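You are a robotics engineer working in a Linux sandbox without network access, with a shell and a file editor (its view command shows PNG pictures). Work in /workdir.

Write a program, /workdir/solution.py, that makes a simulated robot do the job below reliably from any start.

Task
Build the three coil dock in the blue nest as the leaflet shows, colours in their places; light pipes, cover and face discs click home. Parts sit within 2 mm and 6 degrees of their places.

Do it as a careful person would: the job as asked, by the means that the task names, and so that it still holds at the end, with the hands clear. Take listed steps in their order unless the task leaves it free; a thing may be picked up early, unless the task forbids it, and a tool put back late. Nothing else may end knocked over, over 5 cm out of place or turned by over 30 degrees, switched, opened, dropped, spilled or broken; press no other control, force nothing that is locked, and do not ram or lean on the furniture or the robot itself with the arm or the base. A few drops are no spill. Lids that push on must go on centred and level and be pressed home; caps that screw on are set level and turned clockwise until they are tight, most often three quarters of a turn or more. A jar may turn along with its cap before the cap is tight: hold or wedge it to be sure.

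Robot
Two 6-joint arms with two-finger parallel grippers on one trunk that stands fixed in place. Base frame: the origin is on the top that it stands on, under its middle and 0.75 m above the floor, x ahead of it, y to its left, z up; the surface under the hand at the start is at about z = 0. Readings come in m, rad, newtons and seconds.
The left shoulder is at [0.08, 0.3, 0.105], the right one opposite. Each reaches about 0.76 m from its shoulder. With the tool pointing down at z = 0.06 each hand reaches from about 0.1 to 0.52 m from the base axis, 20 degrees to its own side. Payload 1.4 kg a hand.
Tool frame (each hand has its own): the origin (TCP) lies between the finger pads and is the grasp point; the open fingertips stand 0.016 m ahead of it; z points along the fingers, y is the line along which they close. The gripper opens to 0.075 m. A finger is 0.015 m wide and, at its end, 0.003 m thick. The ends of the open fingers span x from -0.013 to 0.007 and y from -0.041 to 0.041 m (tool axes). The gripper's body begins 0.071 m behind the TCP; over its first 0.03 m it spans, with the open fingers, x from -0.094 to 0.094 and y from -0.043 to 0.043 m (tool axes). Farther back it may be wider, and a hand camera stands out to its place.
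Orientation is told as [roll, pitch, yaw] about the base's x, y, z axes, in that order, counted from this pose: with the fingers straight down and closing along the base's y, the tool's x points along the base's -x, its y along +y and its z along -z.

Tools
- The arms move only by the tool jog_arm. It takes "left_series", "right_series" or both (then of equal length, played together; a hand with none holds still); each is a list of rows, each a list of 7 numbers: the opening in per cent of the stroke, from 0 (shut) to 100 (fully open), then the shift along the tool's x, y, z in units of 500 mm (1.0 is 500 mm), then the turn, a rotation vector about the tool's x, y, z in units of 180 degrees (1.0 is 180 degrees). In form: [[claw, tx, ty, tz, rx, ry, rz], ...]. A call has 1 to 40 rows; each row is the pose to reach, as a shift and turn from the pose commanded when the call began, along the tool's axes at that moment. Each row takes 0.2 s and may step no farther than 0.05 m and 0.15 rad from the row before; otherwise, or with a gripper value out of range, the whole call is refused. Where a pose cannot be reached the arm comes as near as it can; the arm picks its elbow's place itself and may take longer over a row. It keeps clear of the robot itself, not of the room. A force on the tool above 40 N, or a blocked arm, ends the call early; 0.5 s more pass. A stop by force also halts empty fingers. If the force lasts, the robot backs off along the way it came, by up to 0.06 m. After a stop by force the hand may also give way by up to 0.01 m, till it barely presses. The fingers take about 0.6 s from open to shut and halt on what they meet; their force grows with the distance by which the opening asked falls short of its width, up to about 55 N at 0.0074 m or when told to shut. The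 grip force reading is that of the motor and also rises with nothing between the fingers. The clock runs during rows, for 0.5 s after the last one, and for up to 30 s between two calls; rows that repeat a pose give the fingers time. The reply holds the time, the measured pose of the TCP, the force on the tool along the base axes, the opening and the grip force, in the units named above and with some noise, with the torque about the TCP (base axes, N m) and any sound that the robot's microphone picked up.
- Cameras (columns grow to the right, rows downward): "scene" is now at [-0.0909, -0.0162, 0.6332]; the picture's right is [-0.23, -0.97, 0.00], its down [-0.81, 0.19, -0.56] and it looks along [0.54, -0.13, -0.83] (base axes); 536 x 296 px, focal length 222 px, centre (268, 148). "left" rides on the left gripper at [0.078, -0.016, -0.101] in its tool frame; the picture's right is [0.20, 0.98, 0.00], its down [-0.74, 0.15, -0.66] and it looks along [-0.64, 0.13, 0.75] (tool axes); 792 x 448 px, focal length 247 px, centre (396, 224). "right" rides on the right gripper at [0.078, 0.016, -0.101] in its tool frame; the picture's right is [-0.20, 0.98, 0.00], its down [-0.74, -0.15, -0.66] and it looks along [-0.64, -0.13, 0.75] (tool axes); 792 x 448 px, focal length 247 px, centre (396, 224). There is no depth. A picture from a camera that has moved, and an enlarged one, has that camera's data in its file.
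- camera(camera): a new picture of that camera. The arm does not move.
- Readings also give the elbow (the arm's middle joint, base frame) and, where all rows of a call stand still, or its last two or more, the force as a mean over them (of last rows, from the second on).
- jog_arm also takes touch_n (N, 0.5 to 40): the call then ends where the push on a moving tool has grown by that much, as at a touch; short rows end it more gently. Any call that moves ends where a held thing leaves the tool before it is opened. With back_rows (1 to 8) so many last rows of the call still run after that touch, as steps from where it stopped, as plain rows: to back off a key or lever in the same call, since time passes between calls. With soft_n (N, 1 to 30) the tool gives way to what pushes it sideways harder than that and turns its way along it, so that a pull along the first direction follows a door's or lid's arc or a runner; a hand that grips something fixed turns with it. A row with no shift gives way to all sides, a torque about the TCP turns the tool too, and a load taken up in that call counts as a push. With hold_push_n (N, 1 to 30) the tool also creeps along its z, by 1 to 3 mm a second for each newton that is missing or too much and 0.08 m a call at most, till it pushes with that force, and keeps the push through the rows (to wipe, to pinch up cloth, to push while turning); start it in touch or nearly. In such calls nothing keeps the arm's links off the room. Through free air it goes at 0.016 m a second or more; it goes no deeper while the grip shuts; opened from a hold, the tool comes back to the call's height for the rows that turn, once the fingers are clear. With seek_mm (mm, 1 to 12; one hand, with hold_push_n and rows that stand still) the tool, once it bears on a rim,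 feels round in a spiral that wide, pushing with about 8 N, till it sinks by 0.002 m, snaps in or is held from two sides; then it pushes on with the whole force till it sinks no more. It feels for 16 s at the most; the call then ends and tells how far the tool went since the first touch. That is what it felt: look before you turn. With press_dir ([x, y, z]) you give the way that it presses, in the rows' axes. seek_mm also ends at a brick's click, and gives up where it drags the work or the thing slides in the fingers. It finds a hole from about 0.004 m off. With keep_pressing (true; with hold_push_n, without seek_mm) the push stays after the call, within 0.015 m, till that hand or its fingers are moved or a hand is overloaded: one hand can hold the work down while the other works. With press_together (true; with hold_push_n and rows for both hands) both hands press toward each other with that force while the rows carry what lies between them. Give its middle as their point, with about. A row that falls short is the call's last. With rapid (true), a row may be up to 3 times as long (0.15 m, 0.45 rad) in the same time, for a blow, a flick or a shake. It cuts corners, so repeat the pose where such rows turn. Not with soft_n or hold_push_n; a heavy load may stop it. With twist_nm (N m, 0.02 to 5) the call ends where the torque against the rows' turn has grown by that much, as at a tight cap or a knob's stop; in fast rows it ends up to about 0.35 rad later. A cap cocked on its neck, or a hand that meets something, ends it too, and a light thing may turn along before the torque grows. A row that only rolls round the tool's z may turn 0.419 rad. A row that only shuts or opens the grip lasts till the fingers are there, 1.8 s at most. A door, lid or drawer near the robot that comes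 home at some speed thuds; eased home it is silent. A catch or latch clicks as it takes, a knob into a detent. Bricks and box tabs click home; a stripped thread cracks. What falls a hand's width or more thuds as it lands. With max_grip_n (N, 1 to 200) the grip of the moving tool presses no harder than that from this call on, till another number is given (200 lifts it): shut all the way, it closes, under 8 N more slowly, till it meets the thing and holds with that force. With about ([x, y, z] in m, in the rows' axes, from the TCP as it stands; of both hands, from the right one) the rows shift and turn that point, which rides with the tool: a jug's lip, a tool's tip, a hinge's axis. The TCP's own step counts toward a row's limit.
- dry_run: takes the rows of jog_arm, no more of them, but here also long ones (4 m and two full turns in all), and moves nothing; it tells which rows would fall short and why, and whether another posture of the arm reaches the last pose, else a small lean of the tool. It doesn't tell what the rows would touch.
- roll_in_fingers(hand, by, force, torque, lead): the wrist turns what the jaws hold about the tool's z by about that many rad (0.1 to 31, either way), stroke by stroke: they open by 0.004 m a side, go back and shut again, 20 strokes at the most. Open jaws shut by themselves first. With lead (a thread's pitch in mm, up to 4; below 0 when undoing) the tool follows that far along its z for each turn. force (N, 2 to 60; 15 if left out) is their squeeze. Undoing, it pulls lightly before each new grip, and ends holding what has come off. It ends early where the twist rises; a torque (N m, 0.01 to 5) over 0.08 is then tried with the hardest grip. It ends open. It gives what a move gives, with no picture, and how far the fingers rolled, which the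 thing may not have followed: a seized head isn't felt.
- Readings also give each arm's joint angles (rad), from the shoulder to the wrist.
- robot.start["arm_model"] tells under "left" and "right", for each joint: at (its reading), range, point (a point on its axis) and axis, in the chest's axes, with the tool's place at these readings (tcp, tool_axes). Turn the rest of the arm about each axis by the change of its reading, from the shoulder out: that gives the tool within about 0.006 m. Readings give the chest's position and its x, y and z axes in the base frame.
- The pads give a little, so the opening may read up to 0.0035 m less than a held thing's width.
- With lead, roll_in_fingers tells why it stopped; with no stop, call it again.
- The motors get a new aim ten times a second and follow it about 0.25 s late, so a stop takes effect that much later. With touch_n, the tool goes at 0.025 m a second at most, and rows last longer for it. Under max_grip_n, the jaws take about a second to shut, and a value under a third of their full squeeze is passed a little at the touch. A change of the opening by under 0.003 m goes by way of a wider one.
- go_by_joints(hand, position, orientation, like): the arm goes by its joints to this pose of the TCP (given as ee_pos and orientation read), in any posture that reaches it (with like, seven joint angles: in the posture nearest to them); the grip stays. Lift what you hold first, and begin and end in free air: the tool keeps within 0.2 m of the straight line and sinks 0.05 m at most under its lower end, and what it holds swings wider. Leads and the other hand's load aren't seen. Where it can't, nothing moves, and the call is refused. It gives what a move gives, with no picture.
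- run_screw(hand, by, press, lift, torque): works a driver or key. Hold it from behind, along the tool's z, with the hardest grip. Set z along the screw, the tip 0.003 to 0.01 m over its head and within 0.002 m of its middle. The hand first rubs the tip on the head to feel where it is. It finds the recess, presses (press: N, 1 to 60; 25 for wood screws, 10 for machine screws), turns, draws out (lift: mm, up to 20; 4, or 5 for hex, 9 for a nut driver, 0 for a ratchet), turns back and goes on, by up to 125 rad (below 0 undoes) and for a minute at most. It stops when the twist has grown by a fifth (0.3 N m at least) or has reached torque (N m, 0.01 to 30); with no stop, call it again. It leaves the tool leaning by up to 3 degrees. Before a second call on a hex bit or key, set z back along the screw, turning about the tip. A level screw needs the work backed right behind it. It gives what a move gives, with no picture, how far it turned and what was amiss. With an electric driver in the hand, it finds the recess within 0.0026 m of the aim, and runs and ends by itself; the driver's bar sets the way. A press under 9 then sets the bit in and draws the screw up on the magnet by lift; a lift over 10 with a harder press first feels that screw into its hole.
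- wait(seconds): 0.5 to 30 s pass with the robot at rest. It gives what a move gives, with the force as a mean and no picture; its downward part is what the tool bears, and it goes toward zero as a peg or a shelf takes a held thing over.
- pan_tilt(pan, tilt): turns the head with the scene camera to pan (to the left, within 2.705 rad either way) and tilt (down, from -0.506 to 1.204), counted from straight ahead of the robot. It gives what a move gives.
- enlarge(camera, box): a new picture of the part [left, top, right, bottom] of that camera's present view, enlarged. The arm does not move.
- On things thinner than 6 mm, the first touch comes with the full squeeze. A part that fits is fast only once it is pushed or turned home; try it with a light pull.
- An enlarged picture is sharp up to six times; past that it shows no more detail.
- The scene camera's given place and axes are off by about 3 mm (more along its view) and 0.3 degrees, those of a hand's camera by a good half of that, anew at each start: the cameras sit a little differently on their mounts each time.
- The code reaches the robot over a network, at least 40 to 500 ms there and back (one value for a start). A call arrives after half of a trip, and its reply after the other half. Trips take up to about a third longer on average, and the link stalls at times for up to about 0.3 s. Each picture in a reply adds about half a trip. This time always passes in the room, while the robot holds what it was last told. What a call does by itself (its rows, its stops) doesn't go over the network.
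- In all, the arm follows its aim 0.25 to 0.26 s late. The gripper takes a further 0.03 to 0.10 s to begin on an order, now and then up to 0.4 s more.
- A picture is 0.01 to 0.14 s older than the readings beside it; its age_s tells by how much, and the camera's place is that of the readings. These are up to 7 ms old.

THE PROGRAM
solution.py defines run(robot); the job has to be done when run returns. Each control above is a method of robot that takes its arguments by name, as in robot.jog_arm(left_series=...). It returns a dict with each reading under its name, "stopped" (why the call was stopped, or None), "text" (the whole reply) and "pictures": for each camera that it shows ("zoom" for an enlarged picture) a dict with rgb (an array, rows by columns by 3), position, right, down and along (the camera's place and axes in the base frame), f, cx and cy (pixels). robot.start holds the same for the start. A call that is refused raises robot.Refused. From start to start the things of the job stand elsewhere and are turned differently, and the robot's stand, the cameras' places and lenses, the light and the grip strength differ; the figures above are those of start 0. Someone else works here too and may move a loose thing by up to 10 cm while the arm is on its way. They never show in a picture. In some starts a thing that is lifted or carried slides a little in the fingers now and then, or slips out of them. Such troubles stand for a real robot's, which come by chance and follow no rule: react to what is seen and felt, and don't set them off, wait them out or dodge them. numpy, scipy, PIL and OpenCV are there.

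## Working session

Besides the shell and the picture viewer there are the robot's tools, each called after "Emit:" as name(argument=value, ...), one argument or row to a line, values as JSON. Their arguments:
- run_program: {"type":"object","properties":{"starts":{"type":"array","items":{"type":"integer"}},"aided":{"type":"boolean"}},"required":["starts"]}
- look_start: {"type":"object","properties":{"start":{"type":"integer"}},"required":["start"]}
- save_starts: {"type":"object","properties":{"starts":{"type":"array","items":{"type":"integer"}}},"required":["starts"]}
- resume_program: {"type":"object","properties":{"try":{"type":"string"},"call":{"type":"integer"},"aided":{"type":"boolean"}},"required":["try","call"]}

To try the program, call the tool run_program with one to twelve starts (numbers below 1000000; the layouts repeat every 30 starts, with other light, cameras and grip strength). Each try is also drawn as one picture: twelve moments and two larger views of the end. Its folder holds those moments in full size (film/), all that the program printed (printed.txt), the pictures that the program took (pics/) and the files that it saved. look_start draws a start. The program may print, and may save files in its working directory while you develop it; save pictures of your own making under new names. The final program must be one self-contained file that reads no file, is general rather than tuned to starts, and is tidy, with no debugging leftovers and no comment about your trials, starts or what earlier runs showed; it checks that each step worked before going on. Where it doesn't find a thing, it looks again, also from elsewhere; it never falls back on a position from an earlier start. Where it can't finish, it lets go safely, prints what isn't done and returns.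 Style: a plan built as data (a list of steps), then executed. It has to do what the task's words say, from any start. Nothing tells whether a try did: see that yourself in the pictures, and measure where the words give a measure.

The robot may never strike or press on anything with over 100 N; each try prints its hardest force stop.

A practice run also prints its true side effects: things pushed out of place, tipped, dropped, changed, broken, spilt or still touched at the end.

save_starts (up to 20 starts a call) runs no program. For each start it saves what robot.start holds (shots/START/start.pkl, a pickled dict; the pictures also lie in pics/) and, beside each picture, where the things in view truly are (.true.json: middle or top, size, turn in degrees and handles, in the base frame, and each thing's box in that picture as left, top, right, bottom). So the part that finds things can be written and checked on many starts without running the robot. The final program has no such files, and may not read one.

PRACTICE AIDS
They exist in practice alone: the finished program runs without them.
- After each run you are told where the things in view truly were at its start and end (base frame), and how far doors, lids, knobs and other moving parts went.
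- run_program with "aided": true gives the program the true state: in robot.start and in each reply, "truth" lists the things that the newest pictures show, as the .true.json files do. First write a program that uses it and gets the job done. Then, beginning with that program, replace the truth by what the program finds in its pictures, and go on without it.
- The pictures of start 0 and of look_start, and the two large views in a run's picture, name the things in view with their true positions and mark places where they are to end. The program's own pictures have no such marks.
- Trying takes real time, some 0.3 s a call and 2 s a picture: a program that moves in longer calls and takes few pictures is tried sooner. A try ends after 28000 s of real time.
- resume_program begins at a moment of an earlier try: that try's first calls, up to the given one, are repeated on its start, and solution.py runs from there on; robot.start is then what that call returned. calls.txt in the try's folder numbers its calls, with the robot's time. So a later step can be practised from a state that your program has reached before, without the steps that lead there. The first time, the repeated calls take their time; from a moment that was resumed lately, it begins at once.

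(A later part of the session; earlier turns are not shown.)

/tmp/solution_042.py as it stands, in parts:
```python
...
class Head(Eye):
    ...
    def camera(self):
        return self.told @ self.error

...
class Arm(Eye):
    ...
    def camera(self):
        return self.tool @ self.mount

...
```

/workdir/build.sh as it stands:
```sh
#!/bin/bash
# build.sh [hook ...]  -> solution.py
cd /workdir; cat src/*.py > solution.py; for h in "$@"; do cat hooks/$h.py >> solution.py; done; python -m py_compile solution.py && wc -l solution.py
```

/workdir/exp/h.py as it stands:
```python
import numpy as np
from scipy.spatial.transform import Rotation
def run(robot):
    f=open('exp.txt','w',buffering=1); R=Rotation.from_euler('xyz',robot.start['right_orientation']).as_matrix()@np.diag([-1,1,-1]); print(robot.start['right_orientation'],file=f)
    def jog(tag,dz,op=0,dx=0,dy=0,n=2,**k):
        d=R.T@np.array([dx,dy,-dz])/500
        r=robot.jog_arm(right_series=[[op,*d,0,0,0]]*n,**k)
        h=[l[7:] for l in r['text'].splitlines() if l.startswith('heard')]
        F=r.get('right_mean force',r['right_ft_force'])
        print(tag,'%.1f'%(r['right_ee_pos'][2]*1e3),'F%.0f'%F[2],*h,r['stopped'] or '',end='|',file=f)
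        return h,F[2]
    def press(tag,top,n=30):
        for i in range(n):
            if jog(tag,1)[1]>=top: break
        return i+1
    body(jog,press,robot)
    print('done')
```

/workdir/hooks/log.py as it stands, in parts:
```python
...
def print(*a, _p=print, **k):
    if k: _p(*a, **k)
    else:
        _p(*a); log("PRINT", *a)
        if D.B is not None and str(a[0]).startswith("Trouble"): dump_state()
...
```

View /tmp/fans.png

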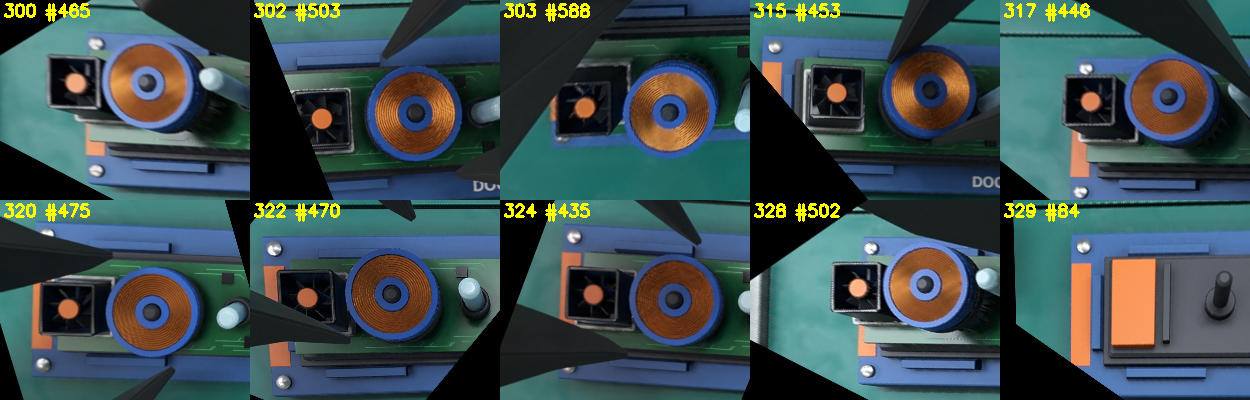

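View /tmp/s302.png

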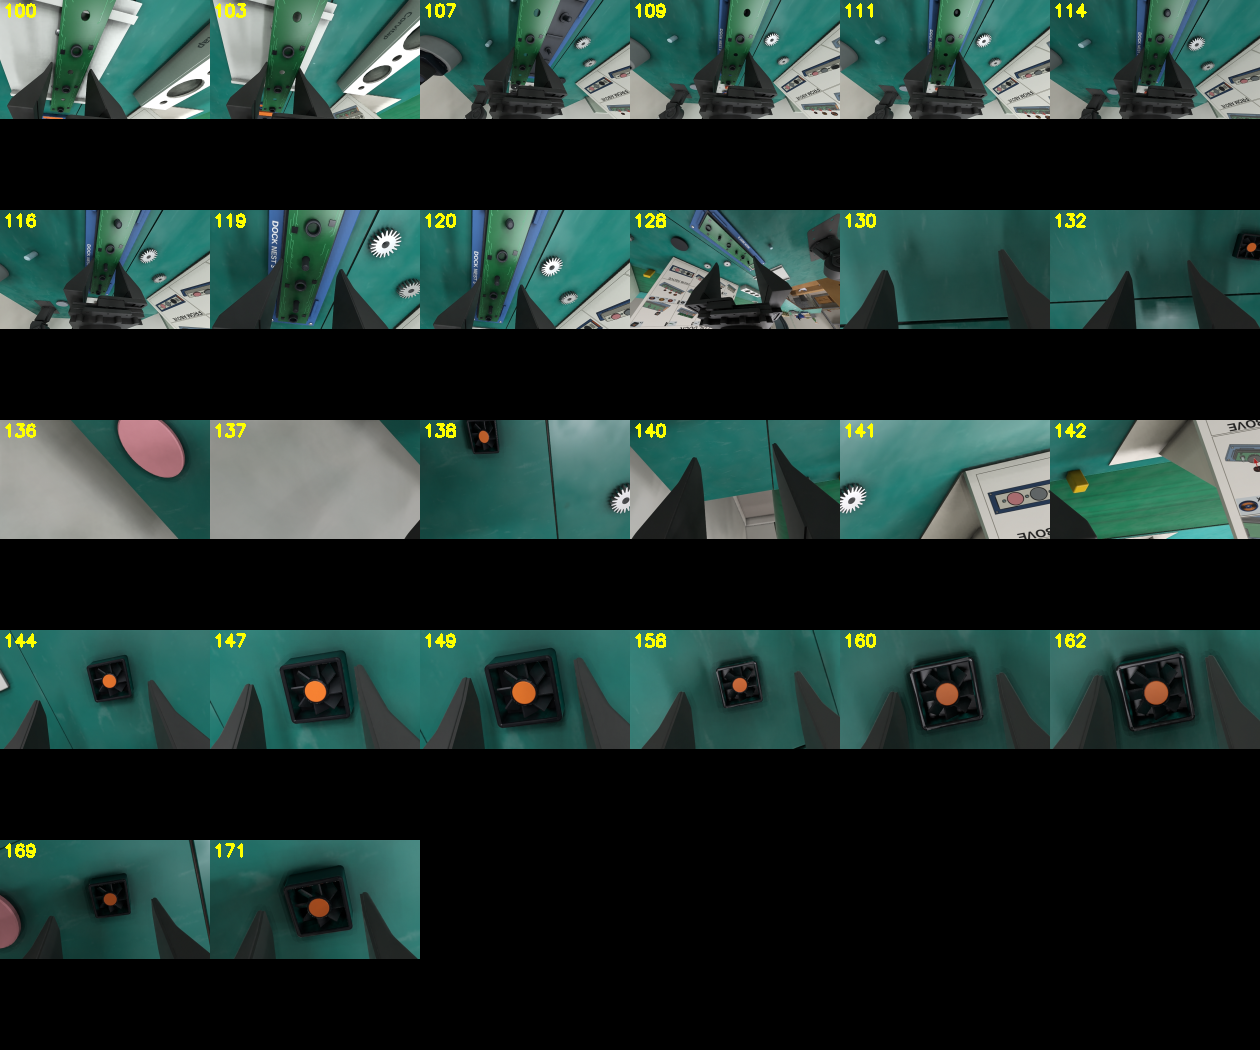

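View /tmp/s317.png

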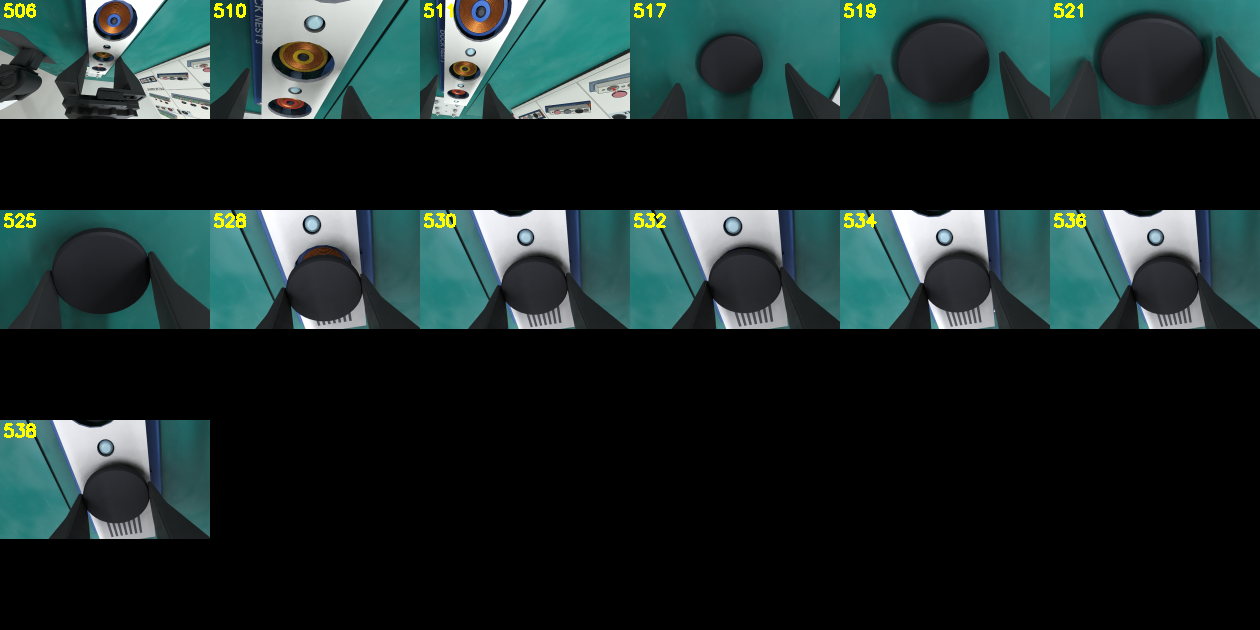

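```bash
cd /workdir && grep -n "def closed_on" -B2 -A10 solution.py; grep -n "def set_opening" -A22 solution.py; sed -n 116,156p runs/042_start302/calls.txt | tr '\n' ';'; echo; sed -n 503,527p runs/042_start317/calls.txt | tr '\n' ';'
```

```text
1199-        return self.send([self.aim] * 2, **options)
1200-
1201:    def closed_on(self, grip):
1202-        off = self.read("gripper_width") / MM - 0.975 * grip.width + 0.5
1203-        return abs(off) < 1.7 + 0.025 * grip.width and not self.slipped
1204-
1205-    def renew_aim(self):
1206-        """After a stop the commanded pose is unknown; in free air it can be set afresh."""
1207-        if not self.aim_known:
1208-            angles = Rotation.from_matrix(self.aim[:3, :3] @ TOOL_DOWN).as_euler("xyz")
1209-            with suppress(Trouble):
1210-                self.link.call("go_by_joints", hand=self.name, position=self.aim[:3, 3].tolist(),
1211-                               orientation=angles.tolist())
1197:    def set_opening(self, opening, **options):
1198-        self.opening = min(opening, STROKE)
1199-        return self.send([self.aim] * 2, **options)
1200-
1201-    def closed_on(self, grip):
1202-        off = self.read("gripper_width") / MM - 0.975 * grip.width + 0.5
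1203-        return abs(off) < 1.7 + 0.025 * grip.width and not self.slipped
1204-
1205-    def renew_aim(self):
1206-        """After a stop the commanded pose is unknown; in free air it can be set afresh."""
1207-        if not self.aim_known:
1208-            angles = Rotation.from_matrix(self.aim[:3, :3] @ TOOL_DOWN).as_euler("xyz")
1209-            with suppress(Trouble):
1210-                self.link.call("go_by_joints", hand=self.name, position=self.aim[:3, 3].tolist(),
1211-                               orientation=angles.tolist())
1212-                self.aim_known = True
1213-
1214-    def follow(self, path, push=0.0, free=True, bearing=False):
1215-        """Moves through joint angles, a row each, leading each joint by its friction.
1216-
1217-        The last rows build up a push (newtons, downward) at the tool's point; if bearing, all rows keep it.
1218-        """
1219-        before, motors = self.joints, self.motors
116 280.5 s enlarge;117 281.3 s enlarge;118 290.9 s jog_arm;119 291.3 s enlarge;120 294.5 s jog_arm;121 294.9 s enlarge;122 297.6 s jog_arm;123 298.1 s enlarge;124 300.0 s jog_arm;125 302.6 s jog_arm;126 304.4 s jog_arm;127 306.0 s wait;128 309.2 s jog_arm;129 318.3 s jog_arm;130 320.2 s jog_arm;131 320.7 s enlarge;132 324.1 s jog_arm;133 324.5 s enlarge;134 326.9 s jog_arm;135 327.4 s enlarge;136 330.1 s jog_arm;137 331.9 s jog_arm;138 333.4 s wait;139 336.6 s jog_arm;140 343.4 s jog_arm;141 343.8 s enlarge;142 346.9 s jog_arm;143 347.3 s enlarge;144 349.9 s jog_arm;145 350.4 s enlarge;146 352.3 s jog_arm;147 354.9 s jog_arm;148 356.6 s jog_arm;149 358.1 s wait;150 361.2 s jog_arm;151 368.5 s jog_arm;152 369.0 s enlarge;153 372.0 s jog_arm;154 372.5 s enlarge;155 375.1 s jog_arm;156 375.5 s enlarge;
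503 926.1 s jog_arm;504 926.1 s enlarge;505 928.5 s jog_arm;506 928.6 s enlarge;507 930.6 s jog_arm;508 930.7 s enlarge;509 932.1 s jog_arm;510 933.3 s jog_arm;511 935.5 s jog_arm;512 937.1 s jog_arm;513 938.1 s wait;514 940.9 s jog_arm;515 942.0 s go_by_joints;516 950.4 s jog_arm;517 950.5 s enlarge;518 953.4 s jog_arm;519 953.5 s enlarge;520 955.1 s jog_arm;521 955.1 s enlarge;522 956.6 s jog_arm;523 960.5 s jog_arm;524 962.0 s jog_arm;525 963.0 s wait;526 965.8 s jog_arm;527 973.2 s jog_arm;
```

```bash
cd /workdir && cmp solution.py /tmp/solution_042.py; cp solution.py final_042.py; sed -n '/def send/,/def set_opening/p' solution.py; cat > solution.py <<'E'
def run(robot):
    def show(tag, r):
        print(tag, r["time_s"], r["right_gripper_width"], r["right_finger_force"], r["right_ee_pos"], r["right_ft_force"], r.get("stopped"))
    show("start", robot.start)
    r = robot.jog_arm(right_series=[[0, 0, 0, 0, 0, 0, 0]] * 2, max_grip_n=35)
    show("shut", r)
    print(r["text"][:900])
    for _ in range(3):
        show("wait", robot.wait(seconds=0.5))
    robot.camera(camera="right")
    show("hard", robot.jog_arm(right_series=[[0, 0, 0, 0, 0, 0, 0]] * 2, max_grip_n=55))
    robot.camera(camera="right")
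E
```

```text
    def send(self, aims, **options):
        """Commands poses in the frame of the readings, one row each."""
        for first in range(0, len(aims), 40):
            steps = [step_between(self.aim, aim) for aim in aims[first:first + 40]]
            rows = [[100 * self.opening / STROKE, *(step[3:] / 0.5), *(step[:3] / np.pi)]
                    for step in steps]
            reply = self.link.call("jog_arm", **{self.name + "_series": np.array(rows).tolist()},
                                   **options)
            self.aim = aims[first + len(rows) - 1]
            self.short, self.slipped = "out of reach" in reply["text"], "left the tool" in reply["text"]
            if reply["stopped"] or self.short:
                self.aim, self.aim_known = read_pose(reply, self.name), False
                break
        return reply

    def set_opening(self, opening, **options):
```

Emit:
resume_program(
  try="042_start302",
  call=124,
)

```text
start 302: the program ran to its end; ended at 310 s after 7 calls; force stops 0; side effects: none; picture: runs/043_start302/film.png
truly, at the start (base frame, m): dock floor middle [0.189, 0.357, 0.027], turned 73.0 degrees; green circuit board middle [0.316, 0.407, 0.018], turned -91.0 degrees; small fan middle [0.518, -0.355, 0.007], turned -173.0 degrees; finned heat sink middle [0.522, -0.214, 0.005], turned -32.0 degrees; ferrite disc middle [0.237, -0.155, 0.016], turned -90.0 degrees; blue rimmed coil middle [0.313, -0.23, 0.017], turned -90.0 degrees; finned heat sink middle [0.471, 0.048, 0.005], turned 113.0 degrees; ferrite disc middle [0.237, -0.23, 0.016], turned -90.0 degrees; yellow rimmed coil middle [0.313, -0.305, 0.017], turned -90.0 degrees; finned heat sink middle [0.39, 0.108, 0.005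], turned 7.0 degrees; ferrite disc middle [0.237, -0.305, 0.016], turned -90.0 degrees; red rimmed coil middle [0.313, -0.155, 0.017], turned -90.0 degrees; white dock cover middle [0.5, 0.494, 0.017], turned -91.0 degrees; black face disc middle [0.432, -0.08, 0.005], turned 21.0 degrees; grey face disc middle [0.151, -0.203, 0.005], turned 32.0 degrees; pink face disc middle [0.408, -0.462, 0.005], turned 160.0 degrees
truly, at the end (base frame, m): dock floor middle [0.3, 0.08, 0.026], turned -90.0 degrees; green circuit board middle [0.3, 0.081, 0.026], turned -90.0 degrees; small fan middle [0.422, -0.361, 0.007], turned 169.0 degrees; finned heat sink middle [0.522, -0.214, 0.005], turned -32.0 degrees; ferrite disc middle [0.237, -0.155, 0.016], turned -90.0 degrees; blue rimmed coil middle [0.313, -0.23, 0.017], turned -90.0 degrees; finned heat sink middle [0.471, 0.048, 0.005], turned 113.0 degrees; ferrite disc middle [0.237, -0.23, 0.016], turned -90.0 degrees; yellow rimmed coil middle [0.313, -0.305, 0.017], turned -90.0 degrees; finned heat sink middle [0.39, 0.108, 0.005], turned 7.0 degrees; ferrite disc middle [0.237, -0.305, 0.016], turned -90.0 degrees; red rimmed coil middle [0.313, -0.155, 0.017], turned -90.0 degrees; white dock cover middle [0.5, 0.494, 0.017], turned -91.0 degrees; black face disc middle [0.432, -0.08, 0.005], turned 21.0 degrees; grey face disc middle [0.151, -0.203, 0.005], turned 32.0 degrees; pink face disc middle [0.408, -0.462, 0.005], turned 160.0 degrees
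start 300.0 0.0358 0.1 [0.4227, -0.3609, 0.0361] [0.9, -0.6, 0.2] None
shut 302.6 0.0001 0.8 [0.4237, -0.3611, 0.0372] [-1.1, 0.3, 0.2] None
time_s: 302.6
left_ee_pos: [0.2908, 0.2566, 0.5372]
left_orientation: [-1.698, -0.166, 1.588]
left_ft_force: [-0.4, 0.3, 0.1]
left_mean force: [-0.01, 0.35, 0.28]
left_torque: [0.02, 0.03, -0.03]
left_gripper_width: 0.0564
left_finger_force: 0.0
left_joint angles: [-0.005, -0.705, 0.0, 1.546, 0.602, 1.562, 1.405]
left_elbow: [-0.0934, 0.2985, 0.3065]
right_ee_pos: [0.4237, -0.3611, 0.0372]
right_orientation: [-0.04, 0.34, -1.726]
right_ft_force: [-1.1, 0.3, 0.2]
right_mean force: [-0.06, 0.05, -0.17]
right_torque: [-0.01, -0.01, 0.0]
right_gripper_width: 0.0001
right_finger_force: 0.8
right_joint angles: [-0.417, 0.552, 0.0, 1.571, 1.152, 1.255, 1.281]
right_elbow: [0.2058, -0.3609, 0.3302]
right joints allow a turn about the tool's z of: [0.698, -3.491]
chest position: [0.0002, -0.0, 0.105]
chest axes: [[1.0, 0.0, 0.0], [0.0, 1.0, 0.0], [0.0, 0.0, 1.0]]
head pan, tilt: [-0.583, 0.956]
wait 304.1 0.0001 0.5 [0.4237, -0.3611, 0.0372] [-1.3, 1.4, 0.0] None
wait 305.7 0.0001 0.1 [0.4237, -0.3611, 0.0372] [-0.8, -0.3, 0.2] None
wait 307.1 0.0001 0.6 [0.4238, -0.3611, 0.0372] [-1.9, -0.3, 0.1] None
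hard 309.4 0.0001 1.3 [0.4238, -0.3611, 0.0373] [0.0, 0.4, 0.1] None
```

```bash
cd /workdir && cp solution.py /tmp/probe.py && cp final_042.py solution.py && md5sum solution.py; ls runs | tail -3
```

```text
7235ea12be25f39b7f02385e6fba7e84  solution.py
042_start328
042_start329
043_start302
```

```bash
cd /workdir; ls runs/043_start302/pics; grep -n "class Arm" -A135 solution.py | sed -n 1,135p; sed -n '/    def follow/,/    def rise/p' solution.py
```

```text
157_right.json
157_right.png
159_right.json
159_right.png
1122:class Arm(Eye):
1123-    """An arm and its hand's camera. Poses and joint angles are the true ones, as far as known."""
1124-
1125-    def __init__(self, link, belief, hand):
1126-        super().__init__(link, hand)
1127-        self.belief, self.held, self.grip = belief, None, None
1128-        self.calibrated = self.oriented = self.short = self.slipped = False
1129-        self.aim, self.aim_known = read_pose(link.reading, hand), False
1130-        self.mount = inverse(self.aim) @ self.lens.pose
1131-        self.opening = STROKE
1132-        self.errors, self.play = np.zeros((2, 6)), 0.0
1133-        self.errors[0, 1] = SHOULDER_SAG
1134-        self.friction, self.bias = JOINT_FRICTION.copy(), np.zeros(6)
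1135-        belief.renew(self, np.diag(np.r_[JOINT_ERROR, POSTURE_ERROR] ** 2))
1136-
1137-    def read(self, what):
1138-        return self.link.reading[f"{self.name}_{what}"]
1139-
1140-    @property
1141-    def motors(self):
1142-        angles = joints_for(self.name, read_pose(self.link.reading, self.name))
1143-        return np.delete(self.read("joint angles"), 2) if angles is None else angles
1144-
1145-    @property
1146-    def offsets(self):
1147-        return self.errors.sum(0) + np.r_[self.play, np.zeros(5)]
1148-
1149-    @property
1150-    def joints(self):
1151-        return self.motors + self.offsets
1152-
1153-    @property
1154-    def tool(self):
1155-        return forward(self.name, self.joints)
1156-
1157-    @property
1158-    def camera(self):
1159-        return self.tool @ self.mount
1160-
1161-    def correct(self, step):
1162-        self.errors += step.reshape(2, 6)
1163-
1164-    def pull(self, place):
1165-        """How the errors of this arm change the pose in which it sees something at that place."""
1166-        _, axes, points = linkage(self.name, self.joints)
1167-        back = place[:3, :3].T
1168-        return -np.tile(np.vstack([back @ axes.T, back @ np.cross(axes, place[:3, 3] - points).T]), 2)
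1169-
1170-    def calibrate(self):
1171-        """Finds how the camera sits on the hand from the outline of the open fingers."""
1172-        self.set_opening(STROKE)
1173-        guess = inverse(self.mount)
1174-        carry = carry_steps(guess)
1175-        spread = carry @ spread_of(0.17 * DEG, 0.17 * DEG, 1.7 * MM, 1.7 * MM) @ carry.T
1176-        outline = finger_outline(self.read("gripper_width") / 2 / MM)
1177-        fit = Fitter([self.enlarge(self.lens.centre, 2.2)], outline).refine(guess, spread, 2 * MM)
1178-        if fit.support > 0.7:
1179-            self.mount, self.calibrated = inverse(fit.pose), True
1180-        return self.calibrated
1181-
1182-    def send(self, aims, **options):
1183-        """Commands poses in the frame of the readings, one row each."""
1184-        for first in range(0, len(aims), 40):
1185-            steps = [step_between(self.aim, aim) for aim in aims[first:first + 40]]
1186-            rows = [[100 * self.opening / STROKE, *(step[3:] / 0.5), *(step[:3] / np.pi)]
1187-                    for step in steps]
1188-            reply = self.link.call("jog_arm", **{self.name + "_series": np.array(rows).tolist()},
1189-                                   **options)
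1190-            self.aim = aims[first + len(rows) - 1]
1191-            self.short, self.slipped = "out of reach" in reply["text"], "left the tool" in reply["text"]
1192-            if reply["stopped"] or self.short:
1193-                self.aim, self.aim_known = read_pose(reply, self.name), False
1194-                break
1195-        return reply
1196-
1197-    def set_opening(self, opening, **options):
1198-        self.opening = min(opening, STROKE)
1199-        return self.send([self.aim] * 2, **options)
1200-
1201-    def closed_on(self, grip):
1202-        off = self.read("gripper_width") / MM - 0.975 * grip.width + 0.5
1203-        return abs(off) < 1.7 + 0.025 * grip.width and not self.slipped
1204-
1205-    def renew_aim(self):
1206-        """After a stop the commanded pose is unknown; in free air it can be set afresh."""
1207-        if not self.aim_known:
1208-            angles = Rotation.from_matrix(self.aim[:3, :3] @ TOOL_DOWN).as_euler("xyz")
1209-            with suppress(Trouble):
1210-                self.link.call("go_by_joints", hand=self.name, position=self.aim[:3, 3].tolist(),
1211-                               orientation=angles.tolist())
1212-                self.aim_known = True
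1213-
1214-    def follow(self, path, push=0.0, free=True, bearing=False):
1215-        """Moves through joint angles, a row each, leading each joint by its friction.
1216-
1217-        The last rows build up a push (newtons, downward) at the tool's point; if bearing, all rows keep it.
1218-        """
1219-        before, motors = self.joints, self.motors
1220-        path = np.array(path)
1221-        ways, aims, play = np.zeros(6), [], self.play
1222-        for here, there in zip([before, *path], path):
1223-            ways = np.where(np.abs(there - here) > 1e-4, np.sign(there - here), ways)
1224-            ways[np.abs(there - before) < 4e-4] = 0
1225-            play = -ways[0] * COLUMN_PLAY if ways[0] else play
1226-            lead = self.bias + ways * self.friction
1227-            aims.append(there - self.errors.sum(0) - np.r_[play, np.zeros(5)] + lead)
1228-        tool, axes, points = linkage(self.name, path[-1])
1229-        bend = -push * np.cross(axes, tool[:3, 3] - points)[:, 2] / JOINT_STIFFNESS
1230-        aims += [aims[-1] + share * bend for share in ((0.4, 0.8, 1, 1, 1) if push and not bearing else (0,))]
1231-        reply = self.send([forward(self.name, np.clip(aim + bearing * bend, JOINT_LOW, JOINT_HIGH)) for aim in aims])
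1232-        turned = self.motors - motors
1233-        self.play = np.clip(self.play - turned[0], -COLUMN_PLAY, COLUMN_PLAY)
1234-        if ways[0] and abs(turned[0]) > 4 * COLUMN_PLAY:
1235-            self.play = play
1236-        self.drift(turned)
1237-        if reply["stopped"]:
1238-            raise Trouble(f"the {self.name} arm was stopped: {reply['stopped']}")
1239-        if free and self.aim_known:
1240-            miss = np.where((ways != 0) & (turned * ways > 1e-3), aims[-1] - self.motors - lead, 0)
1241-            miss = miss.clip(-0.01, 0.01)
1242-            self.bias += 0.2 * miss
1243-            self.friction = np.clip(self.friction + 0.2 * ways * miss, 0.5 * JOINT_FRICTION,
1244-                                    3 * JOINT_FRICTION)
1245-        return reply
1246-
1247-    def drift(self, turned):
1248-        """The errors that go with the posture fade as the arm moves, and new ones come."""
1249-        keep = np.exp(-np.linalg.norm(turned[1:]) / 0.6)
1250-        fresh = POSTURE_ERROR ** 2 * (1 - keep ** 2) + 0.3e-3 ** 2
1251-        fresh[0] += min(abs(turned[0]), 0.7 * COLUMN_PLAY) ** 2
1252-        self.errors[1] *= keep
1253-        self.belief.renew(self, np.diag(np.r_[np.zeros(6), fresh]),
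1254-                          [(self, np.diag(np.repeat([1, keep], 6)))])
1255-
1256-    def line(self, goal, pace=8 * MM, **options):
    def follow(self, path, push=0.0, free=True, bearing=False):
        """Moves through joint angles, a row each, leading each joint by its friction.

        The last rows build up a push (newtons, downward) at the tool's point; if bearing, all rows keep it.
        """
        before, motors = self.joints, self.motors
        path = np.array(path)
        ways, aims, play = np.zeros(6), [], self.play
        for here, there in zip([before, *path], path):
            ways = np.where(np.abs(there - here) > 1e-4, np.sign(there - here), ways)
            ways[np.abs(there - before) < 4e-4] = 0
            play = -ways[0] * COLUMN_PLAY if ways[0] else play
            lead = self.bias + ways * self.friction
            aims.append(there - self.errors.sum(0) - np.r_[play, np.zeros(5)] + lead)
        tool, axes, points = linkage(self.name, path[-1])
        bend = -push * np.cross(axes, tool[:3, 3] - points)[:, 2] / JOINT_STIFFNESS
        aims += [aims[-1] + share * bend for share in ((0.4, 0.8, 1, 1, 1) if push and not bearing else (0,))]
        reply = self.send([forward(self.name, np.clip(aim + bearing * bend, JOINT_LOW, JOINT_HIGH)) for aim in aims])
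        turned = self.motors - motors
        self.play = np.clip(self.play - turned[0], -COLUMN_PLAY, COLUMN_PLAY)
        if ways[0] and abs(turned[0]) > 4 * COLUMN_PLAY:
            self.play = play
        self.drift(turned)
        if reply["stopped"]:
            raise Trouble(f"the {self.name} arm was stopped: {reply['stopped']}")
        if free and self.aim_known:
            miss = np.where((ways != 0) & (turned * ways > 1e-3), aims[-1] - self.motors - lead, 0)
            miss = miss.clip(-0.01, 0.01)
            self.bias += 0.2 * miss
            self.friction = np.clip(self.friction + 0.2 * ways * miss, 0.5 * JOINT_FRICTION,
                                    3 * JOINT_FRICTION)
        return reply

    def drift(self, turned):
        """The errors that go with the posture fade as the arm moves, and new ones come."""
        keep = np.exp(-np.linalg.norm(turned[1:]) / 0.6)
        fresh = POSTURE_ERROR ** 2 * (1 - keep ** 2) + 0.3e-3 ** 2
        fresh[0] += min(abs(turned[0]), 0.7 * COLUMN_PLAY) ** 2
        self.errors[1] *= keep
        self.belief.renew(self, np.diag(np.r_[np.zeros(6), fresh]),
                          [(self, np.diag(np.repeat([1, keep], 6)))])

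    def line(self, goal, pace=8 * MM, **options):
        """Takes the tool straight to a pose, at so much a row, slowing toward the end."""
        start = self.tool
        step = step_between(start, goal)
        rows = 1 + int(1.4 * max(np.linalg.norm(step[3:]) / pace, np.linalg.norm(step[:3]) / 0.06))
        shares = np.sin(np.pi / 2 * np.arange(1, rows + 2) / (rows + 1))
        path = [joints_for(self.name, moved(start, share * step)) for share in shares]
        if any(joints is None for joints in path):
            raise Trouble("a straight move is out of reach")
        return self.follow(path, **options)

    def travel(self, corners):
        """Goes through free air by way of joint angles, speeding up and slowing down gently."""
        corners = np.array([self.joints, *corners])
        lengths = np.abs(np.diff(corners, axis=0)) / (0.05, 0.05, 0.06, 0.08, 0.08, 0.1)
        along = np.r_[0, np.cumsum(np.linalg.norm(lengths, axis=1) + 1e-6)]
        rows = 3 + int(1.3 * along[-1])
        times = np.arange(1, rows + 1) / rows
        spots = along[-1] * (times - 0.3 * np.sin(WHOLE * times) / WHOLE)
        self.renew_aim()
        self.follow(np.array([np.interp(spots, along, angles) for angles in corners.T]).T)
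        if self.short and np.abs(self.joints - corners[-1]).max() > 0.05:
            raise Trouble(f"the {self.name} arm fell short on its way")
        self.renew_aim()

    def rise(self, height):
    def follow_hints(self, hints):
        visited = []
        for _, kind, point in hints:
            if self.missing()[kind] and all(np.linalg.norm(point - other) > 0.06 for other in visited):
                visited.append(point)
                self.visit(point)

    def comb(self, needed, points):
        """Takes the hands' cameras over the free ones of the points, big patches first, until a kind is found."""
        random = np.random.default_rng(self.link.calls)
        points = points[self.room.gaps(np.c_[points + 20 * MM * UP, np.full(len(points), 16 * MM)]) > 0]
        while self.missing()[needed] and len(points):
            crowds = KDTree(points).query_ball_point(points, 0.08, return_length=True)
            if crowds.max() < 4:
                break
            point = points[np.argmax(crowds * random.uniform(0.8, 1, len(points)))]
            apart, arm = np.linalg.norm(points - point, axis=1), self.visit(point)
            points = points[(apart > 0.03) & ((apart > 0.17) | self.overlooked(arm, points)) if arm else apart > 0.05]

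    def survey(self, needed):
        """Seeks what is missing: round where it was lost, with the head, and with the hands again.

        Only for the kind that is needed now do the hands go over the bench, first where the head cannot see.
        """
        hints, self.hints = self.hints[::-1], []
        self.follow_hints(hints)
        if not self.missing()[needed] and self.bare is not None:
            return
        for arm in self.arms:
            self.park(arm)
        self.bare, unseen, nudge = False, True, np.random.default_rng(self.link.calls).uniform(-0.04, 0.04, 2)
        for view in HEAD_VIEWS:
            self.head.turn_to(*(view + nudge))
            self.bare = self.bare | self.scan(self.head, BENCH_POINTS).mask(Paint.BENCH)
            unseen = unseen & self.overlooked(self.head, BENCH_POINTS)
        if not (self.all_of(NEST) and self.all_of(LEAFLET)):
            raise Trouble("the nest and its leaflet are not found")
        if len(self.room.fixtures) == 1:
            self.room.fence(*Chart.extent(self.bare))
        hints, self.hints = sorted(self.hints, key=lambda hint: -hint[0]), []
        self.follow_hints(hints)
        self.comb(needed, BENCH_POINTS[unseen])
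        self.comb(needed, BENCH_POINTS[unseen | self.bare[Chart.cells(*BENCH_POINTS.T[:2])]])
        self.uncover()

    def uncover(self):
        """What loose parts hide of the bench is bare as well, for the time when they are gone."""
        eye, bare = self.head.camera[:3, 3], ndimage.binary_closing(self.bare, iterations=2).astype(np.uint8)
        for thing in self.things:
            if thing.kind.grips and thing.pose[2, 3] < 5 * MM:
                rays = apply(thing.pose, thing.shape.corners(4 * MM)) - eye
                rows, columns = Chart.cells(*(eye - rays * eye[2] / rays[:, 2:]).T[:2])
                cv2.fillConvexPoly(bare, cv2.convexHull(np.int32(np.c_[columns, rows])), 1)
        self.bare = bare > 0

    def is_free(self, kind, where, margin, share=1.0, ignore=()):
        """Whether so much of the bench is bare under a part and a margin (millimetres), with nothing on it."""
        points = apply(where, footprint(kind, margin))
        return (self.bare[Chart.cells(*points.T[:2])].mean() >= share
                and self.room.gaps(np.c_[points, np.zeros(len(points))], ignore, -np.inf).min() > 0)

    def free_spots(self, kind, near):
        """Poses on bare bench with room round a part: roomy ones first, and those near a point."""
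        yaws, cramped = np.arange(0, kind.period or 0.1, 30 * DEG), []
        spots = lattice(np.arange(0.12, 0.5, 0.04), np.arange(-0.4, 0.41, 0.04), yaws)
        for x, y, yaw in spots[np.argsort(np.linalg.norm(spots[:, :2] - near[:2], axis=1), kind="stable")]:
            if self.is_free(kind, where := level(x, y, 0, yaw), 7):
                if self.is_free(kind, where, 22, 0.93):
                    yield where
                else:
                    cramped.append(where)
< truncated lines 279-420 >
...* MM:
                arm.line(shifted(arm.tool, -min(gap, 30 * MM) * UP), 3 * MM)
        self.let_go(arm)

    def plan_drag(self, thing):
        """A way to draw a flat part a little toward the dock over free bench, or None."""
        kind, spots = thing.kind, np.vstack([np.zeros(3), circle(0.6 * MM, 0, 8) * thing.kind.size])
        touches = self.room.touches(thing, thing.pose, spots, PITCHES, (0, 20, -20))
        for shift in sorted(circle(DRAG, 0), key=lambda shift: shift @ (thing.pose - self.dock.pose)[:3, 3]):
            frames = [shifted(thing.pose, share * shift) for share in (0.5, 1)]
            for touch in touches if all(self.is_free(kind, frame, 0, 0.85, [thing]) for frame in frames) else ():
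                if all(self.room.stance_cost(touch.arm, thing, frame, touch.grip, touch.grasp, 25 * MM) < np.inf
                       for frame in frames):
                    return touch._replace(target=frames[-1])
        return None

    def drag(self, carry):
        """Slides a part over the bench, with the shut fingers pressed on its top."""
        arm, thing, shift = carry.arm, carry.thing, (carry.target - carry.source)[:3, 3]
        self.find_bearings(arm)
        arm.opening = 0
        self.go(arm, drawn_back(carry.source @ carry.grasp, 25 * MM))
        self.look(arm, thing, 15 * MM, PUSHED)
        tool = twin(thing.pose, carry.source, thing.kind.period) @ carry.grasp
        arm.line(tool, 3 * MM, free=False, push=5)
        if np.linalg.norm((arm.tool - tool)[:3, 3]) > 6 * MM:
            raise Trouble(f"the fingers do not get on to the {thing.kind.name}")
        arm.line(shifted(arm.tool, shift), 3 * MM, free=False, push=5, bearing=True)
        arm.rise(25 * MM)
        thing.pose = shifted(thing.pose, 0.7 * shift)
        self.belief.loosen(thing, PUSHED)
        self.look_again(arm, thing, 25 * MM, 4 * PUSHED)

    def draw_out(self, things):
        """Looks again at parts that no arm can take.

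        If that shows nothing new, one is dragged into the open, or else they are left to be sought afresh.
        """
        for thing in things:
            if not (arm := self.watch(thing.pose[:3, 3])):
                self.lose(thing)
            elif fit := self.look_again(arm, thing):
                if np.linalg.norm(fit.step[3:]) > 4 * MM:
                    return
                if thing.kind not in (FLOOR, BOARD, PIPE) and (carry := self.plan_drag(thing)):
                    self.drag(carry)
                    return
                self.forget(thing)

    # ---- bringing a part to its seat

    def clearance(self, step):
        """How high over its seat a part is clear of its guides and of the dock."""
        over_all = self.dock.shape.bounds[1, 2] - (NEST_TOP + step.z) * MM
        return max(step.kind.entry * MM, over_all if step.kind.long else 0)

    def relay(self, thing, target, rise, yaw_step=15):
        """A carry to a spot on the bench from which a part can be brought on to the target."""
        options, tried = [], []
        if self.room.carry(thing, thing.pose, thing.pose, 25 * MM, PITCHES, yaw_step) is None:
            return None
        for spot in self.free_spots(thing.kind, 0.6 * target[:3, 3] + 0.4 * thing.pose[:3, 3]):
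            if any(np.abs(step_between(spot, other) / np.repeat([0.4, 0.06], 3)).max() < 1 for other in tried):
                continue
            tried.append(spot)
            first = self.room.carry(thing, thing.pose, spot, 25 * MM, PITCHES, yaw_step)
            onward = first and self.room.carry(thing, spot, target, rise)
            if onward:
                options.append(first._replace(cost=first.cost + onward.cost + 2))
            if len(options) > 2 or len(tried) > 40:
                break
        return cheapest(options)

    def choose(self, things, target, rise):
        """The best carry of one of the things: to the bench, if none to the target is handy."""
        best = cheapest(self.room.carry(thing, thing.pose, target, rise) for thing in things)
        for thing in things:
            if best is None or best.cost > HANDY:
                best = cheapest([best, self.relay(thing, target, rise)])
        return best or cheapest(self.relay(thing, target, rise, yaw_step=5) for thing in things)

    def fetch(self, step):
        """Takes up a part for the step, and gives the carry that brings it to its seat."""
        kind, target = step.kind, above(self.seat_of(step), step.kind.drop * MM)
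        rise = self.clearance(step) + 14 * MM
        if self.missing()[kind]:
            self.survey(kind)
        things = [thing for thing in self.all_of(kind) if self.on_dock(thing.pose)] or self.all_of(kind)
        for _ in range(5):
            if (carry := self.choose(things, target, rise)) is None:
                self.draw_out(things)
                raise Trouble(f"no {kind.name} lay where an arm could take it")
            things = [carry.thing]
            if self.approach(carry):
                self.take(carry)
                if self.on_dock(carry.target):
                    return carry
                self.set_down(carry.arm, carry.target @ carry.grasp)
        raise Trouble(f"the {kind.name} does not lie still")

    # ---- seating a part

    def see_dock(self, arm):
        """One picture of the dock, and of the part in the hand, to learn where the dock is."""
        length = np.linspace(-0.155, 0.155, 32)
        points = apply(self.dock.pose, [(x, y, 0.015) for x in length for y in (-0.045, 0.045)])
        local = apply(inverse(arm.camera), points)
        shown = (local[:, 2] > 0.05) & (np.abs(local[:, :2]) < local[:, 2:] * (0.95, 0.55)).all(1)
        hidden = arm.held and arm.held.kind.long
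        for _ in range(2):
            pictures = [arm.picture(None if hidden else np.vstack([points[shown], arm.tool[:3, 3]]))]
            if self.sight(arm, pictures, self.dock):
                return pictures
        raise Trouble("the dock is not seen clearly")

    def insert(self, step, carry, nudge):
        """Lines the part up over its seat and lowers it in, with a nudge. Tells whether it is home."""
        arm, thing, kind = carry.arm, carry.thing, step.kind
        clear, drop = self.clearance(step), kind.drop * MM

        def seat():
            return twin(self.seat_of(step), carry.target @ carry.grasp @ thing.pose, kind.period)

        def tool_at(height):
            return above(seat(), height) @ inverse(thing.pose)

        def look():
            self.see_held(arm, self.see_dock(arm))
            return misfit(kind, seat(), thing.place)

        if thing.place[2, 3] > seat()[2, 3] + clear + 8 * MM or not self.on_dock(thing.place):
            if kind in (BOARD, COVER):
                self.peep(arm, tool_at(clear + 14 * MM))
            self.go(arm, tool_at(clear + 14 * MM))
            look()
        arm.line(tool_at(clear + 4 * MM), 4 * MM)
        for turn_of in range(5):
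            if look()[0] < 0.6 * MM + 0.002 * kind.size[0] * MM and (turn_of or clear <= kind.entry * MM):
                break
            arm.line(tool_at((kind.entry + 3) * MM), 4 * MM)
        depth, clicks = max(drop, min(kind.entry - 5, 0.55 * kind.entry) * MM), self.link.clicks
        arm.line(shifted(tool_at(depth), nudge), 2 * MM, free=False)
        if depth > drop + 3 * MM and look()[1] > (depth + kind.entry * MM) / 2:
            return False
        for push in PUSHES if kind.spots else [0 if drop else 3]:
            if self.link.clicks <= clicks:
                arm.line(shifted(tool_at(drop), nudge), 3 * MM, free=False, push=push)
        if self.link.clicks > clicks:
            return True
        aside, high = look()
        return (aside < (2.5 if kind.spots or kind.long else 1.7) * MM
                and high < drop + (4 if kind.spots or kind.entry > 8 else 2.2) * MM)

    def peep(self, arm, tool):
        """Stops beside the dock on the way in, while the part in the hand does not yet hide it."""
        for side in sorted((-1, 1), key=lambda side: side * tool[:3, 1] @ self.dock.pose[:3, 1] * SIDE[arm.name]):
            beside = shifted(tool, side * 0.06 * self.dock.pose[:3, 1])
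            if self.room.reach(arm, beside) is not None:
                self.go(arm, beside)
                self.see_dock(arm)
                return

    def press(self, step, x):
        """Presses lightly with the shut fingers on a spot of a part in the dock, until it clicks."""
        kind, seat = step.kind, self.seat_of(step)
        thing = next((thing for thing in self.all_of(kind) if self.on_dock(thing.pose)), Thing(kind, seat))
        if touch := cheapest(self.room.touches(thing, seat, [(x * MM, 0)])):
            arm, grasp = touch.arm, touch.grasp
            self.find_bearings(arm)
            arm.opening = 0
            self.go(arm, above(seat, 15 * MM) @ grasp)
            self.see_dock(arm)
            arm.line(above(self.seat_of(step), 4 * MM) @ grasp, 4 * MM)
            for push in PUSHES:
                if not self.all_clicked:
                    arm.line(self.seat_of(step) @ grasp, 2 * MM, free=False, push=push)
            arm.rise(25 * MM)

    def secure(self, step, thing):
        """While a click is owing, presses on the clicking parts, the newest first."""
        for earlier in 2 * self.clicking[::-1]:
            for x in earlier.kind.spots:
                if not self.all_clicked:
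                    self.press(earlier, x)
        if not self.all_clicked:
            arm = self.watch(thing.pose[:3, 3])
            if step.kind.spots and not (arm and self.check(arm, step, thing) < FLUSH):
                raise Trouble(f"the {step.kind.name} has not clicked home")
            self.unheard.append(step.kind.name)
            self.link.clicks = len(self.clicking)

    def check(self, arm, step, thing, least=0.55):
        """Makes sure by eye that the part lies in its seat. Gives how high it stands."""
        kind = thing.kind
        spread, limits = (NESTED, (1.5, 2.2)) if kind is FLOOR else (SEATED, (2, 4 if kind.spots else 2.4))
        thing.pose = twin(self.seat_of(step), thing.pose, kind.period)
        self.belief.renew(thing, spread, [(self.dock, carry_steps(inverse(self.dock.pose) @ thing.pose))])
        self.see_dock(arm)
        if not self.look(arm, thing, 5 * MM, UNSEATED, least=least, gain=0.03):
            self.lose(thing)
            raise Trouble(f"the {kind.name} is not seen in its place")
        aside, high = misfit(kind, self.seat_of(step), thing.pose)
        if not (kind.spots and self.all_clicked) and (aside > limits[0] * MM or high > limits[1] * MM):
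            raise Trouble(f"the {kind.name} does not sit right")
        return high

    def review(self, step):
        """After trouble at the dock: the part, if a fresh look finds it in its seat after all."""
        kind, seat = step.kind, self.seat_of(step)
        things = [thing for thing in self.all_of(kind) if misfit(kind, seat, thing.pose)[0] < 0.02]
        lost = any(k is kind and np.linalg.norm(point - seat[:3, 3]) < 0.08 for _, k, point in self.hints)
        if not (things or lost) or not (arm := self.watch(seat[:3, 3])):
            return None
        if not things:
            things = [Thing(kind, seat)]
            self.things += things
        try:
            high = self.check(arm, step, things[0], FAIR)
        except Trouble:
            return None
        return things[0] if high < FLUSH or self.all_clicked else None

    def place(self, step):
        """Brings a part and seats it. If it catches, it is nudged toward its seat the next time.

        The floor may ride on a ridge at an end of the nest, which shows only from farther off.
        """
        carry, nudge = self.fetch(step), np.zeros(3)
        for _ in range(2):
            if self.insert(step, carry, nudge):
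                self.let_go(carry.arm)
                onlooker = self.watch(self.dock.pose[:3, 3]) if step.kind is FLOOR else None
                self.check(onlooker or carry.arm, step, carry.thing)
                return carry.thing
            nudge = np.clip(0.6 * (self.seat_of(step) - carry.thing.place)[:3, 3] * (1, 1, 0), -MM, MM)
        raise Trouble(f"the {step.kind.name} does not go in")

    def fit(self, step):
        """Does one step of the plan. The part then counts as a piece of the dock."""
        self.clicking = [earlier for earlier in PLAN[:PLAN.index(step) + 1] if earlier.kind.spots]
        thing = self.review(step) or self.place(step)
        for arm in self.arms:
            if (lacking := self.dock.shape.bounds[1, 2] + 0.025 - arm.tool[2, 3]) > 0:
                arm.rise(lacking)
        self.secure(step, thing)
        self.forget(thing)
        self.fitted.append(step)
        self.room.spurned.clear()
        self.dock.shape.add(thing.shape, step.x, NEST_TOP + step.z, edges=step.kind is not SINK)

    # ---- going through the plan

    def recover(self):
        """After some trouble, gets both hands clear and empty."""
        self.link.call("wait", seconds=0.5)
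        for arm in self.arms:
            if arm.held and not arm.closed_on(arm.grip):
                self.lose(arm.held)
                arm.set_opening(arm.grip.width * MM + SPARE)
            if arm.tool[2, 3] < 0.12:
                self.room.spurned.append(arm.tool)
                arm.rise(30 * MM)
            if arm.held:
                self.set_aside(arm)

    def persist(self, job, *arguments):
        """Does a job, beginning it again after any trouble."""
        for attempt in range(ATTEMPTS):
            try:
                if attempt:
                    self.recover()
                return job(*arguments)
            except (Trouble, np.linalg.LinAlgError) as trouble:
                print(f"Trouble: {trouble}.")
        raise Trouble(f"gave up after {ATTEMPTS} attempts")

    def prepare(self):
        for arm in self.arms:
            if not arm.calibrated and not arm.calibrate():
                raise Trouble(f"the {arm.name} hand's camera does not see its fingers")
        self.survey(PLAN[0].kind)
        self.dock.shape = nest_shape()

    def withdraw(self):
        with suppress(Trouble):
            self.recover()
        for arm in self.arms:
            if arm.held:
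                self.lower(arm)
            self.park(arm)


def run(robot):
    builder = Builder(robot)
    try:
        builder.persist(builder.prepare)
        for step in PLAN:
            builder.persist(builder.fit, step)
    except Exception as trouble:  # whatever ends the work, the hands must still let go
        print(f"Stopped: {trouble}.")
    try:
        builder.persist(builder.withdraw)
    except Trouble:
        print("The hands could not be withdrawn.")
    if builder.unheard:
        print(f"A click stayed owing after the {', '.join(builder.unheard)}: a part may be loose.")
    left = ", ".join(step.kind.name for step in PLAN[len(builder.fitted):])
    print(f"Not fitted: {left}." if left else "All parts are fitted.")
```

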